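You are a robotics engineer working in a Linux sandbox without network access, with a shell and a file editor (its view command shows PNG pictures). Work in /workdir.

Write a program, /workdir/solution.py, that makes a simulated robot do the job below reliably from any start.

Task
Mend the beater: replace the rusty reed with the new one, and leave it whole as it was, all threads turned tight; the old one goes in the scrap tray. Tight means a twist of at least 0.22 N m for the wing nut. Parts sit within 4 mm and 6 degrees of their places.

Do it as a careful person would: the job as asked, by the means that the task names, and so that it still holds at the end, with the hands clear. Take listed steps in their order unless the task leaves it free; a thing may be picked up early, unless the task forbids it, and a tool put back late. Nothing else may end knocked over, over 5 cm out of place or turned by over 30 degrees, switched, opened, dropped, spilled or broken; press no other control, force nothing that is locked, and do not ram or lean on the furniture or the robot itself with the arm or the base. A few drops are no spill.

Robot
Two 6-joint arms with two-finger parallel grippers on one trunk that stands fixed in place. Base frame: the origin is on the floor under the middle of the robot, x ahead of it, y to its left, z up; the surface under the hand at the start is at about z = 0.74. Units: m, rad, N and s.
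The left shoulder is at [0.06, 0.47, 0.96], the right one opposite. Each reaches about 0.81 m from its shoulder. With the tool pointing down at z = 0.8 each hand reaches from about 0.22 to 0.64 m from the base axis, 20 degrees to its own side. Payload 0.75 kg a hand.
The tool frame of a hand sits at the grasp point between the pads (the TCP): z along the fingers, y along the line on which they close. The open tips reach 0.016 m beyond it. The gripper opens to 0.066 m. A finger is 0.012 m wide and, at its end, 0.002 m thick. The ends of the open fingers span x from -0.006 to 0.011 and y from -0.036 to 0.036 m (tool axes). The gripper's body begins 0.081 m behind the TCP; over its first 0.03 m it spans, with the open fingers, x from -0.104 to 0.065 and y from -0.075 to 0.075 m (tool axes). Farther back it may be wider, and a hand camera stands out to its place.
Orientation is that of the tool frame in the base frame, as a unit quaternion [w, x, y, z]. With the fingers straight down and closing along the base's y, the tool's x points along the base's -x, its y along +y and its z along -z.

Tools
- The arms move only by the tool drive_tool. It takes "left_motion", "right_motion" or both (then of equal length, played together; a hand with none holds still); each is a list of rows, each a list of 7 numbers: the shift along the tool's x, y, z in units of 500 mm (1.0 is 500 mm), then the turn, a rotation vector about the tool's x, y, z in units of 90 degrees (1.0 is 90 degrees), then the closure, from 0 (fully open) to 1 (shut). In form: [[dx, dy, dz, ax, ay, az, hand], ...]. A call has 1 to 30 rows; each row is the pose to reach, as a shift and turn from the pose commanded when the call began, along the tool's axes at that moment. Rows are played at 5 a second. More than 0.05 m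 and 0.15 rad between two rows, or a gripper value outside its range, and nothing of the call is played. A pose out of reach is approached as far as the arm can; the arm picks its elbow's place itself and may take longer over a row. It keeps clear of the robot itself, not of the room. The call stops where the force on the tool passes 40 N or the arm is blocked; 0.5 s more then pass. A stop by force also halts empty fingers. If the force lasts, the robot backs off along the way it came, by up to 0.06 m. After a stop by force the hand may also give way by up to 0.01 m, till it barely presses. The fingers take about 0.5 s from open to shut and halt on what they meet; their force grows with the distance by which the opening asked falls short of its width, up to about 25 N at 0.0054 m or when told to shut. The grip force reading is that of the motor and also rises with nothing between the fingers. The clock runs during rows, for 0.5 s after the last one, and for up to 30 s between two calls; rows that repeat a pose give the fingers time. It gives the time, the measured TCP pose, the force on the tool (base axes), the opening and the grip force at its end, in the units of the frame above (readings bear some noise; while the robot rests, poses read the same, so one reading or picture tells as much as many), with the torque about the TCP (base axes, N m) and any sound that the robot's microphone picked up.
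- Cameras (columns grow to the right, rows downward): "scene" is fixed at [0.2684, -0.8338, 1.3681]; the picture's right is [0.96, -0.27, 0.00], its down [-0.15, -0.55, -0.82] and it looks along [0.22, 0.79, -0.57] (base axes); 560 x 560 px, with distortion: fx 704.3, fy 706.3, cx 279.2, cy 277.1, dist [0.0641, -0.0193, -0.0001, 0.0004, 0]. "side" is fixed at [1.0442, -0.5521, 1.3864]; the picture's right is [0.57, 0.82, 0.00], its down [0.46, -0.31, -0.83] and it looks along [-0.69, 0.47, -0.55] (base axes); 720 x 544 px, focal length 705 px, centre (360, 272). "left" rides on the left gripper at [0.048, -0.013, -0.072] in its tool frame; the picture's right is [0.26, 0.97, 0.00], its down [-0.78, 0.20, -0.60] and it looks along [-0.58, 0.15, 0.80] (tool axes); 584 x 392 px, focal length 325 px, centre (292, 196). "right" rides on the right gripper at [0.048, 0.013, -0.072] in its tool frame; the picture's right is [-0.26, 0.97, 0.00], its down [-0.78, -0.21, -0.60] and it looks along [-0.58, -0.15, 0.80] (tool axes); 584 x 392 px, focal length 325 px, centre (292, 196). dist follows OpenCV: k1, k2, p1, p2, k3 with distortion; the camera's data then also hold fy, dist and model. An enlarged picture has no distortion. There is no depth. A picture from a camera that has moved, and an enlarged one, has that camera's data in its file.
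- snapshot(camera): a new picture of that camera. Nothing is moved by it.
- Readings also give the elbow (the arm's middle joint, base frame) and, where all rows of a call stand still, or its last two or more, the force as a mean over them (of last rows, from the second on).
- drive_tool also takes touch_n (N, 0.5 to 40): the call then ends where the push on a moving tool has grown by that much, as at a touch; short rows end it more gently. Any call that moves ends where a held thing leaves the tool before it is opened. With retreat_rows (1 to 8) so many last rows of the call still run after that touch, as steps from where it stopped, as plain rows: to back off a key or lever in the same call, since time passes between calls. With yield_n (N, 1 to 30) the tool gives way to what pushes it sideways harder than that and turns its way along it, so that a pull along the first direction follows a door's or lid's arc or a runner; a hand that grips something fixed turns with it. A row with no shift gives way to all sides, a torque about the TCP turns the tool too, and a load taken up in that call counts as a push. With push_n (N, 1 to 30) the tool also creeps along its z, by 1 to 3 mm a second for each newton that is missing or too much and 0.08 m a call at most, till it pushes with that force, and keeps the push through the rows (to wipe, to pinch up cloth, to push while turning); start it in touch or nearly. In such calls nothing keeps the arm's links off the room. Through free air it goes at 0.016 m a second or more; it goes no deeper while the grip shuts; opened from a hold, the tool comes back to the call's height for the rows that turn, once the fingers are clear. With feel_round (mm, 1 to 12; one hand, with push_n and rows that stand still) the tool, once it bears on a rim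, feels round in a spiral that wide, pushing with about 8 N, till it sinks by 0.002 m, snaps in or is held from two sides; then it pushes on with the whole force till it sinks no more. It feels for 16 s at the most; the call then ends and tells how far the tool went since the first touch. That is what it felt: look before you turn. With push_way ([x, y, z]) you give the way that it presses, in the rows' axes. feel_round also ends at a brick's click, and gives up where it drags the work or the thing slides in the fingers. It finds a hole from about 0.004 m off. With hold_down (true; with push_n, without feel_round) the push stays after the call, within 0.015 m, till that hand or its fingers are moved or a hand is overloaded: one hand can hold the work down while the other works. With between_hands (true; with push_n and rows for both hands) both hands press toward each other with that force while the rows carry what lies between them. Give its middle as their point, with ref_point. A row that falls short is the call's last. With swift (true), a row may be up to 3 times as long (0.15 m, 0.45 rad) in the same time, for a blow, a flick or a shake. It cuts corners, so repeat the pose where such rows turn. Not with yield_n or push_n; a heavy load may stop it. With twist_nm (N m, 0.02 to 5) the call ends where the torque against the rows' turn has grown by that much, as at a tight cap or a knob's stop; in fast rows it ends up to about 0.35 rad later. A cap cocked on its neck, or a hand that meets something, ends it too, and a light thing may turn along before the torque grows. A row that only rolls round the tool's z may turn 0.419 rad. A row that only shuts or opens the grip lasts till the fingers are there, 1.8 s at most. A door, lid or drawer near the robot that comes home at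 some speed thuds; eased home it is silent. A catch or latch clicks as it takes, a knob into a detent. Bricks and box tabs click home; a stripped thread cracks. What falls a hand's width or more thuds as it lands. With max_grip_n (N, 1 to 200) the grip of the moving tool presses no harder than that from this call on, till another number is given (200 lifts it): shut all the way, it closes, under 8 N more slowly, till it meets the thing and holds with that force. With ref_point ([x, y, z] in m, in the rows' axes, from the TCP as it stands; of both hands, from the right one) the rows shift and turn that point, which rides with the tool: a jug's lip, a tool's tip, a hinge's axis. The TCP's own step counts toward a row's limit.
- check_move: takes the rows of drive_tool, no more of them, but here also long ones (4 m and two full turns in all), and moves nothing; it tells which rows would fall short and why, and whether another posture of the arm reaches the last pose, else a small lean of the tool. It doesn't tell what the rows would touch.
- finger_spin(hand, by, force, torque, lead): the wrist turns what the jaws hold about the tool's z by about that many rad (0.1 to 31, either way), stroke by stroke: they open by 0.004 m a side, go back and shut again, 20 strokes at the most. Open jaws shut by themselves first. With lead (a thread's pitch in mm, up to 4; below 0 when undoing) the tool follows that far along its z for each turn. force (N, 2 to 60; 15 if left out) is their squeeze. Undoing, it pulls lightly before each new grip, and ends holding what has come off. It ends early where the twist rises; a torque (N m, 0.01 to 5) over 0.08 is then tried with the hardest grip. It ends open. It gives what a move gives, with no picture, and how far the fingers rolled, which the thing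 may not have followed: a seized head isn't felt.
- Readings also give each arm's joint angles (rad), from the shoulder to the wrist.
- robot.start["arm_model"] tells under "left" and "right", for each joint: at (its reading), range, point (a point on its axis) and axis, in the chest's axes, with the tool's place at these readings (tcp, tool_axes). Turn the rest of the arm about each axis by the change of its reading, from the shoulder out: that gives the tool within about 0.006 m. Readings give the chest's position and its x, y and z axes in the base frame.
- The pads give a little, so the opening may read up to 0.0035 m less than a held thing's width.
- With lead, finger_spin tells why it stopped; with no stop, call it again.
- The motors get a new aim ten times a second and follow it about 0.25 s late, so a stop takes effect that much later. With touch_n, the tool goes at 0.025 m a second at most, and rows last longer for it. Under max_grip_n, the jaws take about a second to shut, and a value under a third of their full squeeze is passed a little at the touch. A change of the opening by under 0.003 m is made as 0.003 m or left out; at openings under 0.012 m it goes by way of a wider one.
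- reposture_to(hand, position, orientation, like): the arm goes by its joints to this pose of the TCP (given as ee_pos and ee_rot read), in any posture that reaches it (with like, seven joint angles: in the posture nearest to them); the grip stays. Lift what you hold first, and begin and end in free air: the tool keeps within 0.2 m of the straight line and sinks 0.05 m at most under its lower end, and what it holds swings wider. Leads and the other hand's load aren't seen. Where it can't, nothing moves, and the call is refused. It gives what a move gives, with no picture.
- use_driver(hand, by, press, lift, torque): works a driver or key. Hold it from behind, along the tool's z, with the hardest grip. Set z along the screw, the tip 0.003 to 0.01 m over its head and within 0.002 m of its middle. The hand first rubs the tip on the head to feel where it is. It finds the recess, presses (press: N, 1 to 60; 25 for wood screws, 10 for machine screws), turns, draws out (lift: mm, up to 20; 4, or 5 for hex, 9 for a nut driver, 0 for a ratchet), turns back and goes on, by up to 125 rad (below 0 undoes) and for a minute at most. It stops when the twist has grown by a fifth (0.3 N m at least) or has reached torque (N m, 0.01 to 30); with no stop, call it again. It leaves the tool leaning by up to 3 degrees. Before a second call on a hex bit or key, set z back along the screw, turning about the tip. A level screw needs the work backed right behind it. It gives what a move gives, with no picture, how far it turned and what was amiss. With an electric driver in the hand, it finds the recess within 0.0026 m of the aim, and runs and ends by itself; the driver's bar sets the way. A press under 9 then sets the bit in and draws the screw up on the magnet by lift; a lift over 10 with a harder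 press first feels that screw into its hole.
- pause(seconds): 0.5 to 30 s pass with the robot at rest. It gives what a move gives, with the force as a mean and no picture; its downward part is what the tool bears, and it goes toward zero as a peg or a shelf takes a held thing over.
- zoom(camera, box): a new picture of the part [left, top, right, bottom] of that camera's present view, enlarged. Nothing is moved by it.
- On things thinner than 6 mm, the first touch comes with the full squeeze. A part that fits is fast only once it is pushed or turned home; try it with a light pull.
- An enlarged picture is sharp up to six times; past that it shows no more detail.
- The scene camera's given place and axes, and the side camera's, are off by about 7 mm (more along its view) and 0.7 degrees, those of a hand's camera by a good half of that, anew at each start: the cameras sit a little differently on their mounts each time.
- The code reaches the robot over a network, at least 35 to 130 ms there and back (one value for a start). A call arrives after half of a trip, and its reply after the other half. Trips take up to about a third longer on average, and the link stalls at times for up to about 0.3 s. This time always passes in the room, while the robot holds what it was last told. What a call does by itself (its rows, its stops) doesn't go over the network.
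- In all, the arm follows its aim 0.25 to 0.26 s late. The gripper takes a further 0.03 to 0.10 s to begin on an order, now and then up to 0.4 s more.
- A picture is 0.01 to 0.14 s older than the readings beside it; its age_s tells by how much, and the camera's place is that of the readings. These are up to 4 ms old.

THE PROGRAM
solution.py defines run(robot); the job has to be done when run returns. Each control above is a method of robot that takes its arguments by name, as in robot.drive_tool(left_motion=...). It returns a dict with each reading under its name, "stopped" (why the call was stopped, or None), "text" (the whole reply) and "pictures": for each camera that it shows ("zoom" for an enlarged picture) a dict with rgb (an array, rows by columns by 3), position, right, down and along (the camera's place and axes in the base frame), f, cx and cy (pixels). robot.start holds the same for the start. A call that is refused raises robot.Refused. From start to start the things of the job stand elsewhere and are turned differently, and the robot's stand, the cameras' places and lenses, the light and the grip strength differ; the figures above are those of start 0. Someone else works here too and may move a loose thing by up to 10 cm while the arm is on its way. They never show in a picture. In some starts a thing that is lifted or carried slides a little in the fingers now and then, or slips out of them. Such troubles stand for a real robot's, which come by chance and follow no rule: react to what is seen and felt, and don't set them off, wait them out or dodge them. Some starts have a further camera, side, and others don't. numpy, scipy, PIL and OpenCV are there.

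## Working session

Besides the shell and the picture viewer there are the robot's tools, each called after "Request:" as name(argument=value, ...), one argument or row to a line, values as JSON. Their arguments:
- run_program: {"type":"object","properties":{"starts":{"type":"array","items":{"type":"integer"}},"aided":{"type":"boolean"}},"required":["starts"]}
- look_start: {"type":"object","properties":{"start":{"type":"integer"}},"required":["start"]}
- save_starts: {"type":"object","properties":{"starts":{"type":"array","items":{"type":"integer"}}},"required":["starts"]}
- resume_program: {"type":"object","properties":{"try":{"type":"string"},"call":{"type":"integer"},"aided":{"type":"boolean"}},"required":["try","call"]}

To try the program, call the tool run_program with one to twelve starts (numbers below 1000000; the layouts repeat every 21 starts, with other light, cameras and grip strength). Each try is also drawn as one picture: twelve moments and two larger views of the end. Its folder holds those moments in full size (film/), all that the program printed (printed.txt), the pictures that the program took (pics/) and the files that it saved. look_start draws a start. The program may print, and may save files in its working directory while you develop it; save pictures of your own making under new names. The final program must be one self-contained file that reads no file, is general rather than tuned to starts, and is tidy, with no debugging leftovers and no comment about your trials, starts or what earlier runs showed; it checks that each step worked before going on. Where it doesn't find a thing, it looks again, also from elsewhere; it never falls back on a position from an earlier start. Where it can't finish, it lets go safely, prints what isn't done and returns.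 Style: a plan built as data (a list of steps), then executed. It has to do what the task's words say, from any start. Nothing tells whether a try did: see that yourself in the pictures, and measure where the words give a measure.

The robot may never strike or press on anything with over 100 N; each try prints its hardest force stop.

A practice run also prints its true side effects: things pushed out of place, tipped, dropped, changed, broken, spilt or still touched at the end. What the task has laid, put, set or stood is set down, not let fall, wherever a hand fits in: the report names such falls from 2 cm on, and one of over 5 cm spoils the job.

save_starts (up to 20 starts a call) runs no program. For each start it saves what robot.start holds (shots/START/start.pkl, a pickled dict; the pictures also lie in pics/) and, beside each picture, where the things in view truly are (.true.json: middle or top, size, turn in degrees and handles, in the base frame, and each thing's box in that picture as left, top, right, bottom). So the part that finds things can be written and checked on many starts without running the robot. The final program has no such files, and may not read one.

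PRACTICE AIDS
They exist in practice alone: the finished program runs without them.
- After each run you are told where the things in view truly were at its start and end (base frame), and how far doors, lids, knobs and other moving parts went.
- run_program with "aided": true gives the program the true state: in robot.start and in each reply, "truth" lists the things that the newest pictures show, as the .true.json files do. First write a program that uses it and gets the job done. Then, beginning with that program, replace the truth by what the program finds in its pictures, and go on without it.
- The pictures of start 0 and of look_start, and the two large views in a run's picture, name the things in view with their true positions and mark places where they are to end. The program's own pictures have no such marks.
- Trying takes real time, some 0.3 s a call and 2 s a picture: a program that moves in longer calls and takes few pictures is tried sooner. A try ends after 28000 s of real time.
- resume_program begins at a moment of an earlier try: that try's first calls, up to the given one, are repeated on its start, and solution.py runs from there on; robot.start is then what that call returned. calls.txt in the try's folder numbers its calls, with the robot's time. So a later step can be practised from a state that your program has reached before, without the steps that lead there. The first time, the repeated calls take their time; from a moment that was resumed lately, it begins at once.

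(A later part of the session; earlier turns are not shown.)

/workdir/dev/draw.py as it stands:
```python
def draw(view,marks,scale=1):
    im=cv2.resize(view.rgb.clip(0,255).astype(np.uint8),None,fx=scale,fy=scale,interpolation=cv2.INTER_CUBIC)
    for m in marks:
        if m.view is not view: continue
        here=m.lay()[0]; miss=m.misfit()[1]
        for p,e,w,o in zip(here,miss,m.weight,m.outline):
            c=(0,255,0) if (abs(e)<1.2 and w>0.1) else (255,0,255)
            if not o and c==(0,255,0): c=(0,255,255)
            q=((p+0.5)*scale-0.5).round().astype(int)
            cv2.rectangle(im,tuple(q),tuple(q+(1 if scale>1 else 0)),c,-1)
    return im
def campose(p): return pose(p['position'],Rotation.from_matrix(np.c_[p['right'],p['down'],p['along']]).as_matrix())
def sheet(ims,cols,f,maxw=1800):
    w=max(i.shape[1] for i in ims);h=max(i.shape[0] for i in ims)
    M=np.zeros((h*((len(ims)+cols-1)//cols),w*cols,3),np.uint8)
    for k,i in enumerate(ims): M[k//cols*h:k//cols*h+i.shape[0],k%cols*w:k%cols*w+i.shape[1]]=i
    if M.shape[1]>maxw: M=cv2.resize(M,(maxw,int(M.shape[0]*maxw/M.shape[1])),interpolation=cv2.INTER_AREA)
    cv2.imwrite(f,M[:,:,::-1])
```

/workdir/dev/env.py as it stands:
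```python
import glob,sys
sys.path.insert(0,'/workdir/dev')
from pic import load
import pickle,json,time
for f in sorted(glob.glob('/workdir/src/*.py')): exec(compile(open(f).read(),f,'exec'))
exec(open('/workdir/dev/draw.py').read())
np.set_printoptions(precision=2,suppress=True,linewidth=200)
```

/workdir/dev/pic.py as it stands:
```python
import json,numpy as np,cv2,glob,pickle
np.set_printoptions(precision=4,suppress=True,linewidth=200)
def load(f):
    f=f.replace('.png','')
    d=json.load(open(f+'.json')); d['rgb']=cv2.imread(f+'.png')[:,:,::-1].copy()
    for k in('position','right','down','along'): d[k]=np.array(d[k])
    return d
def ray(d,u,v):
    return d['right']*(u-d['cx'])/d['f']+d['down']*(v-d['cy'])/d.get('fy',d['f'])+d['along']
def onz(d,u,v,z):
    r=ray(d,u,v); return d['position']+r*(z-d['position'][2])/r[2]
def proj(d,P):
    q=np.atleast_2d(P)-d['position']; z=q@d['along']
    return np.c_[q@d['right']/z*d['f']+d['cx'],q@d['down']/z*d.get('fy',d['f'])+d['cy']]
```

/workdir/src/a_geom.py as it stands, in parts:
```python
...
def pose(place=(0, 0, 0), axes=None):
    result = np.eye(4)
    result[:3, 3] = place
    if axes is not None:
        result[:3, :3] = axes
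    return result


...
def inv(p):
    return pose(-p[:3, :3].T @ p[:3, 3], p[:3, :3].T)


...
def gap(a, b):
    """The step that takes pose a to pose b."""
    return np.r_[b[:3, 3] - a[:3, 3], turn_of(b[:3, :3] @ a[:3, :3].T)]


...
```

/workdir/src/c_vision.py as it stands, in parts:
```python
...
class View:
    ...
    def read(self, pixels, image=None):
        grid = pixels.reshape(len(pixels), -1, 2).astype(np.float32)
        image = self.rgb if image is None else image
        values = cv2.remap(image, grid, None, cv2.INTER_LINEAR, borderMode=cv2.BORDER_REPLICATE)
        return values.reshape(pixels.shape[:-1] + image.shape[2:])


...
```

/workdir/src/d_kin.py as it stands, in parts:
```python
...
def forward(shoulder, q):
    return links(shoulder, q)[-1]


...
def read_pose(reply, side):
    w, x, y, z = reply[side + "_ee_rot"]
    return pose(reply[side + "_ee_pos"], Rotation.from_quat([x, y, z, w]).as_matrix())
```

```bash
cd /workdir; cat > /tmp/f5.py <<'E'
exec(open('/workdir/dev/env.py').read())
SH={'left':np.array([.06,.47,.96]),'right':np.array([.06,-.47,.96])}
for run in('005_start18','005_start6'):
  L=pickle.load(open(f'runs/{run}/log.pkl','rb'))
  for h in('right','left'):
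    E=[];Cs=[];last=None;Q=[]
    for i,(n,k,r,p,c) in enumerate(L):
        if h+'_ee_pos' in r:
            q=np.array(r[h+'_joint angles'])[[0,1,3,4,5,6]]*([-1,1,1,-1,1,-1] if h=='left' else 1); last=(q,read_pose(r,h))
            if h+'_motion' in k: E.append(gap(forward(SH[h],q),read_pose(r,h)))
            else: Q.append(np.r_[q,r[h+'_ee_pos']])
        if h in p: Cs.append((forward(SH[h],last[0]),last[1],campose(p[h])))
    E=np.array(E)*1e3; print(run,h,E.mean(0),E.std(0))
    for j in(0,1):
        G=np.array([gap(pose(),inv(c[j])@c[2]) for c in Cs])*1e3; print('   cam',G.mean(0),G.std(0))
    print(np.array(Q)[20:26]*1e3)
print(L[5][2]); 
s=pickle.load(open('shots/18/start.pkl','rb')); print(s['arm_model']); print({k:v for k,v in s.items() if k not in('pictures','arm_model','text','truth')})
E
python /tmp/f5.py
```

```text
005_start18 right [ 0.07  0.07  0.33  0.92 -0.14 -0.68] [0.28 0.25 0.34 1.05 1.19 1.05]
   cam [  48.12   13.39  -72.6  -448.67 -583.27 1760.78] [0.84 0.62 0.44 0.94 0.99 0.98]
   cam [  48.15   13.39  -72.35 -447.82 -582.53 1760.1 ] [0.81 0.65 0.22 1.12 0.8  0.8 ]
[[ 565.  -314.  1948.     2.  1525.   560.   279.5 -330.6 1045.5]
 [ 565.  -316.  1948.     2.  1525.   560.   279.5 -330.6 1045.5]
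 [ 565.  -316.  1948.     2.  1525.   560.   279.5 -330.7 1045.5]
 [ 565.  -316.  1948.     2.  1525.   560.   279.4 -330.7 1045.5]
 [ 565.  -316.  1948.     2.  1525.   560.   279.4 -330.7 1045.5]
 [ 565.  -316.  1948.     2.  1525.   560.   279.4 -330.7 1045.6]]
005_start18 left [ 0.11 -0.01  0.22 -0.1  -0.17  1.04] [0.3  0.29 0.38 1.27 1.26 1.15]
   cam [  47.89  -12.26  -72.67 -543.82 -419.52 1263.99] [0.87 0.75 0.47 0.97 1.04 0.89]
   cam [  47.99  -12.19  -72.45 -543.52 -418.82 1264.92] [0.88 0.74 0.28 0.98 0.88 0.83]
[[-567.  -312.  1944.    -0.  1529.  -569.   279.4  330.  1045.7]
 [-567.  -312.  1944.    -0.  1529.  -569.   279.4  330.  1045.7]
 [-567.  -312.  1944.    -0.  1529.  -569.   279.4  330.1 1045.8]
 [-567.  -312.  1944.    -0.  1529.  -569.   279.4  330.1 1045.8]
 [-567.  -312.  1944.    -0.  1529.  -569.   279.4  330.1 1045.8]
 [-567.  -312.  1944.    -0.  1529.  -569.   279.4  330.1 1045.9]]
005_start6 right [-0.03  0.07  0.24  0.42 -0.15 -0.6 ] [0.25 0.24 0.39 1.19 1.25 1.01]
   cam [  47.8    13.19  -72.5  -450.15 -582.35 1758.33] [0.65 0.81 0.36 1.98 1.1  1.08]
   cam [  47.84   13.17  -72.28 -449.41 -581.95 1757.71] [0.57 0.83 0.16 1.6  1.48 1.29]
[[ 569.  -316.  1948.    -2.  1525.   567.   279.2 -330.5 1045.4]
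 [ 569.  -316.  1948.    -2.  1525.   567.   279.2 -330.5 1045.4]
 [ 569.  -316.  1948.    -2.  1525.   567.   279.2 -330.5 1045.5]
 [ 569.  -316.  1948.    -2.  1524.   567.   279.2 -330.5 1045.5]
 [ 569.  -316.  1948.    -2.  1524.   567.   279.2 -330.6 1045.5]
 [ 569.  -316.  1948.    -2.  1524.   567.   279.2 -330.6 1045.5]]
005_start6 left [ 0.06 -0.05  0.22 -0.49  0.21  1.04] [0.26 0.27 0.36 1.18 1.31 1.24]
   cam [  47.84  -12.53  -72.38 -544.33 -418.01 1261.6 ] [0.63 0.96 0.41 0.98 1.24 0.94]
   cam [  47.88  -12.59  -72.23 -543.81 -417.78 1262.72] [0.64 0.89 0.34 1.19 1.29 0.81]
[[-565.  -316.  1948.    -2.  1525.  -564.   279.1  330.5 1045.7]
 [-565.  -316.  1948.    -2.  1525.  -564.   279.1  330.5 1045.7]
 [-565.  -316.  1948.    -2.  1525.  -564.   279.1  330.5 1045.7]
 [-565.  -316.  1948.    -2.  1525.  -564.   279.1  330.5 1045.8]
 [-565.  -316.  1948.    -2.  1525.  -564.   279.1  330.5 1045.8]
 [-565.  -316.  1948.    -2.  1525.  -564.   279.1  330.5 1045.8]]
{'stopped': None, 'text': "clock: 10.2\nleft_ee_pos: [0.2796, 0.33, 1.0452]\nleft_ee_rot: [-0.009, 0.001, 1.0, 0.004]\nleft_force: [3.1, -1.0, 1.5]\nleft_torque: [0.1, 0.09, -0.01]\nleft_width: 0.066\nleft_gripper_force: 0.0\nleft_joint angles: [0.565, -0.311, 0.0, 1.944, 0.002, 1.527, 0.564]\nleft_elbow: [0.0302, 0.4889, 1.2638]\nright_ee_pos: [0.4336, -0.1112, 0.9978]\nright_ee_rot: [-0.081, 0.786, -0.598, -0.136]\nright_force: [12.4, 9.5, 2.1]\nright_torque: [-0.21, 0.11, 0.02]\nright_width: 0.066\nright_gripper_force: 0.1\nright_joint angles: [0.649, 0.508, 0.0, 1.08, 0.307, 1.471, -1.21]\nright_elbow: [0.218, -0.3501, 1.193]\nright joints allow a turn about the tool's z of: [4.189, -1.745]\nchest position: [0.0001, 0.0, 0.96]\nchest axes: [[1.0, 0.0, 0.0], [0.0, 1.0, 0.0], [0.0, 0.0, 1.0]]", 'clock':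 10.2, 'left_ee_pos': [0.2796, 0.33, 1.0452], 'left_ee_rot': [-0.009, 0.001, 1.0, 0.004], 'left_force': [3.1, -1.0, 1.5], 'left_torque': [0.1, 0.09, -0.01], 'left_width': 0.066, 'left_gripper_force': 0.0, 'left_joint angles': [0.565, -0.311, 0.0, 1.944, 0.002, 1.527, 0.564], 'left_elbow': [0.0302, 0.4889, 1.2638], 'right_ee_pos': [0.4336, -0.1112, 0.9978], 'right_ee_rot': [-0.081, 0.786, -0.598, -0.136], 'right_force': [12.4, 9.5, 2.1], 'right_torque': [-0.21, 0.11, 0.02], 'right_width': 0.066, 'right_gripper_force': 0.1, 'right_joint angles': [0.649, 0.508, 0.0, 1.08, 0.307, 1.471, -1.21], 'right_elbow': [0.218, -0.3501, 1.193], "right joints allow a turn about the tool's z of": [4.189, -1.745], 'chest position': [0.0001, 0.0, 0.96], 'chest axes': [[1.0, 0.0, 0.0], [0.0, 1.0, 0.0], [0.0, 0.0, 1.0]], 'truth': [{'name': 'new reed', 'centre': [0.47, -0.188, 0.795], 'size': [0.228, 0.012, 0.09], 'yaw': -10.0, 'tilt': 0, 'foot_top_z': [0.75, 0.84]}, {'name': 'reed cap', 'centre': [0.41, 0.045, 0.863], 'size': [0.292, 0.034, 0.024], 'yaw': -90.0, 'tilt': 0, 'foot_top_z': [0.851, 0.875]}, {'name': 'wing nut', 'centre': [0.41, 0.174, 0.885], 'size': [0.04, 0.015, 0.021], 'yaw': -90.0, 'tilt': 0, 'foot_top_z': [0.875, 0.896]}, {'name': 'wing nut', 'centre': [0.41, -0.084, 0.885], 'size': [0.04, 0.015, 0.021], 'yaw': -90.0, 'tilt': 0, 'foot_top_z': [0.875, 0.896]}, {'name': 'rusty reed', 'centre': [0.41, 0.045, 0.815], 'size': [0.228, 0.012, 0.09], 'yaw': -90.0, 'tilt': 0, 'foot_top_z': [0.77, 0.86]}, {'name': 'scrap', 'top': [0.425, 0.321, 0.744], 'size': [0.119, 0.264], 'yaw': -101.0}, {'name': 'reed block', 'centre': [0.47, -0.188, 0.754], 'size': [0.056, 0.14, 0.028], 'yaw': -100.0, 'tilt': 0, 'foot_top_z': [0.74, 0.768]}, {'name': 'loom beater', 'centre': [0.41, 0.045, 0.813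], 'size': [0.3, 0.09, 0.147], 'yaw': -90.0, 'tilt': 0, 'foot_top_z': [0.74, 0.887]}, {'name': 'wick pin', 'centre': [0.491, 0.491, 0.811], 'size': [0.014, 0.014, 0.13], 'yaw': -90.0, 'tilt': 1, 'foot_top_z': [0.746, 0.876]}, {'name': 'scrap tray', 'centre': [0.425, 0.321, 0.752], 'size': [0.125, 0.27, 0.025], 'yaw': -101.0, 'tilt': 0, 'foot_top_z': [0.74, 0.765]}, {'name': 'beater leaflet', 'centre': [0.72, -0.021, 0.873], 'size': [0.42, 0.193, 0.265], 'yaw': -87.0, 'tilt': 0, 'foot_top_z': [0.74, 1.005]}, {'name': 'star knob', 'centre': [0.39, 0.48, 0.75], 'size': [0.034, 0.034, 0.02], 'yaw': -90.0, 'tilt': 0, 'foot_top_z': [0.74, 0.76]}, {'name': 'wick pin', 'centre': [0.491, 0.539, 0.811], 'size': [0.014, 0.014, 0.13], 'yaw': -90.0, 'tilt': 1, 'foot_top_z': [0.746, 0.876]}, {'name': 'star knob', 'centre': [0.39, 0.55, 0.75], 'size': [0.034, 0.034, 0.02], 'yaw': -90.0, 'tilt': 0, 'foot_top_z': [0.74, 0.76]}, {'name': 'wick bar', 'centre': [0.27, 0.585, 0.746], 'size': [0.212, 0.018, 0.012], 'yaw': -90.0, 'tilt': 0, 'foot_top_z': [0.74, 0.752]}, {'name': 'pin block', 'centre': [0.49, 0.515, 0.762], 'size': [0.09, 0.045, 0.045], 'yaw': -90.0, 'tilt': 0, 'foot_top_z': [0.74, 0.785]}]}
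{'left': {'at': [0.88349, 0.16685, 0.0, 1.30254, -0.00035, 1.68704, 0.87965], 'range': [[-3.05433, 3.05433], [-1.81514, 1.22173], [0.0, 0.0], [0.03491, 3.10669], [-3.05433, 3.05433], [-1.8326, 2.19911], [-3.05433, 3.05433]], 'point': [[0.06, 0.47, -0.0481], [0.06, 0.47, 0.0], [0.06, 0.47, 0.0], [0.1289, 0.3861, 0.286], [0.2551, 0.2323, 0.3062], [0.3182, 0.1554, 0.3163], [0.3173, 0.1566, 0.2116]], 'axis': [[0.0, 0.0, -1.0], [0.7729, 0.6345, 0.0], [0.0, 0.0, 0.0], [0.7729, 0.6345, 0.0], [-0.6312, 0.769, -0.1013], [0.7729, 0.6345, 0.0003], [0.0092, -0.0116, 0.9999]], 'slides': [False, False, False, False, False, False, False], 'tcp': [0.3165, 0.1577, 0.1166], 'tool_axes': [[-1.0, 0.0029, 0.0084], [0.003, 0.9999, 0.0116], [-0.0084, 0.0116, -0.9999]]}, 'right': {'at': [0.87912, 0.1316, 0.0, 1.46747, 0.00017, 1.5591, 0.8765], 'range': [[-3.05433, 3.05433], [-1.81514, 1.22173], [0.0, 0.0], [0.03491, 3.10669], [-3.05433, 3.05433], [-1.8326, 2.19911], [-3.05433, 3.05433]], 'point': [[0.06, -0.47, -0.048], [0.06, -0.47, 0.0], [0.06, -0.47, 0.0], [0.1228, -0.3942, 0.2896], [0.2503, -0.2402, 0.2839], [0.314, -0.1632, 0.2811], [0.3129, -0.1645, 0.1764]], 'axis': [[0.0, 0.0, 1.0], [-0.7702, 0.6378, 0.0], [0.0, 0.0, 0.0], [-0.7702, 0.6378, 0.0], [0.6375, 0.7699, -0.0282], [-0.7702, 0.6378, 0.0002], [-0.0107, -0.0125, -0.9999]], 'slides': [False, False, False, False, False, False, False], 'tcp': [0.3119, -0.1657, 0.0814], 'tool_axes': [[-0.9999, -0.0019, 0.0099], [-0.002, 0.9999, -0.0125], [-0.0099, -0.0125, -0.9999]]}}
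{'stopped': None, 'clock': 0.0, 'left_ee_pos': [0.3165, 0.1576, 1.0763], 'left_ee_rot': [-0.004, 0.002, 1.0, 0.006], 'left_force': [-0.4, 0.5, -0.4], 'left_torque': [-0.02, 0.03, -0.02], 'left_width': 0.0659, 'left_gripper_force': 0.1, 'left_joint angles': [0.883, 0.168, 0.0, 1.302, 0.0, 1.688, 0.88], 'left_elbow': [0.129, 0.3861, 1.2458], 'right_ee_pos': [0.3119, -0.1657, 1.0416], 'right_ee_rot': [-0.005, -0.001, 1.0, -0.006], 'right_force': [-0.9, -0.3, -0.4], 'right_torque': [0.02, 0.02, -0.01], 'right_width': 0.0659, 'right_gripper_force': 0.1, 'right_joint angles': [0.88, 0.131, 0.0, 1.468, 0.0, 1.559, 0.876], 'right_elbow': [0.1231, -0.3939, 1.2501], 'chest position': [-0.0, 0.0, 0.9601], 'chest axes': [[1.0, 0.0, 0.0], [0.0, 1.0, 0.0], [0.0, 0.0, 1.0]]}
```

```bash
cd /workdir; mkdir -p old; cp -r src old/src1; cp -r dev old/dev1; rm src/c_vision.py src/d_kin.py
python - <<'E'
import json,glob
for f in sorted(glob.glob('/workdir/runs/003_start0/pics/00[1-4]_zoom.json')): print(open(f).read()[:500])
import cv2
for f in sorted(glob.glob('/workdir/runs/003_start0/pics/*_zoom.png')): print(cv2.imread(f).shape)
import pickle
L=pickle.load(open('/workdir/runs/004_start18/log.pkl','rb'))
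print([ (n,k,p,r['text']) for n,k,r,p,c in L if n=='zoom'][:1])
print(cv2.imread('/workdir/runs/004_start18/pics/011_zoom.png').shape)
print([(n,{a:(b if 'motion' not in a else len(b)) for a,b in k.items()},r['stopped']) for n,k,r,p,c in L if r.get('stopped')][:5])
E
head -c 1500 runs/003_start0/calls.txt
```

```text
{"position": [0.2684, -0.8338, 1.3681], "right": [0.963, -0.2695, 0.0], "down": [-0.1526, -0.5453, -0.8242], "along": [0.2221, 0.7938, -0.5662], "f": 1896.3, "cx": -188.9, "cy": 605.4, "age_s": 0.087}
{"position": [0.2684, -0.8338, 1.3681], "right": [0.963, -0.2695, 0.0], "down": [-0.1526, -0.5453, -0.8242], "along": [0.2221, 0.7938, -0.5662], "f": 1887.5, "cx": -187.4, "cy": 285.5, "age_s": 0.094}
{"position": [0.2684, -0.8338, 1.3681], "right": [0.963, -0.2695, 0.0], "down": [-0.1526, -0.5453, -0.8242], "along": [0.2221, 0.7938, -0.5662], "f": 4941.2, "cx": -285.7, "cy": -89.5, "age_s": 0.101}
{"position": [0.2684, -0.8338, 1.3681], "right": [0.963, -0.2695, 0.0], "down": [-0.1526, -0.5453, -0.8242], "along": [0.2221, 0.7938, -0.5662], "f": 1586.4, "cx": 166.0, "cy": 195.3, "age_s": 0.098}
(560, 560, 3)
(560, 560, 3)
(560, 560, 3)
(560, 560, 3)
(560, 560, 3)
(544, 720, 3)
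(544, 720, 3)
(544, 720, 3)
(392, 584, 3)
(392, 584, 3)
[('zoom', {'camera': 'right', 'box': [243, 110, 389, 208]}, {'zoom': {'position': array([ 0.2634, -0.1524,  1.1143]), 'right': array([ 0.2546,  0.9669, -0.0159]), 'down': array([ 0.7822, -0.1962,  0.5913]), 'along': array([ 0.5686, -0.163 , -0.8063]), 'f': 1300.9, 'cx': 196.0, 'cy': 344.0, 'age_s': 0.032}}, '4.00 times; it has an f, cx and cy of its own')]
(392, 584, 3)
[('drive_tool', {'right_motion': 2, 'touch_n': 3}, "stopped in row 1 (right hand): the force on the tool changed by as much as was asked; the commanded pose now lies on the row's line, as far along as the tool got")]
1 0.1 s zoom
2 0.2 s zoom
3 0.4 s zoom
4 0.5 s zoom
5 0.6 s zoom
6 0.8 s zoom
7 0.9 s zoom
8 1.1 s zoom
9 1.2 s zoom
10 1.3 s zoom
11 3.0 s drive_tool
12 4.6 s pause
13 4.7 s check_move
```

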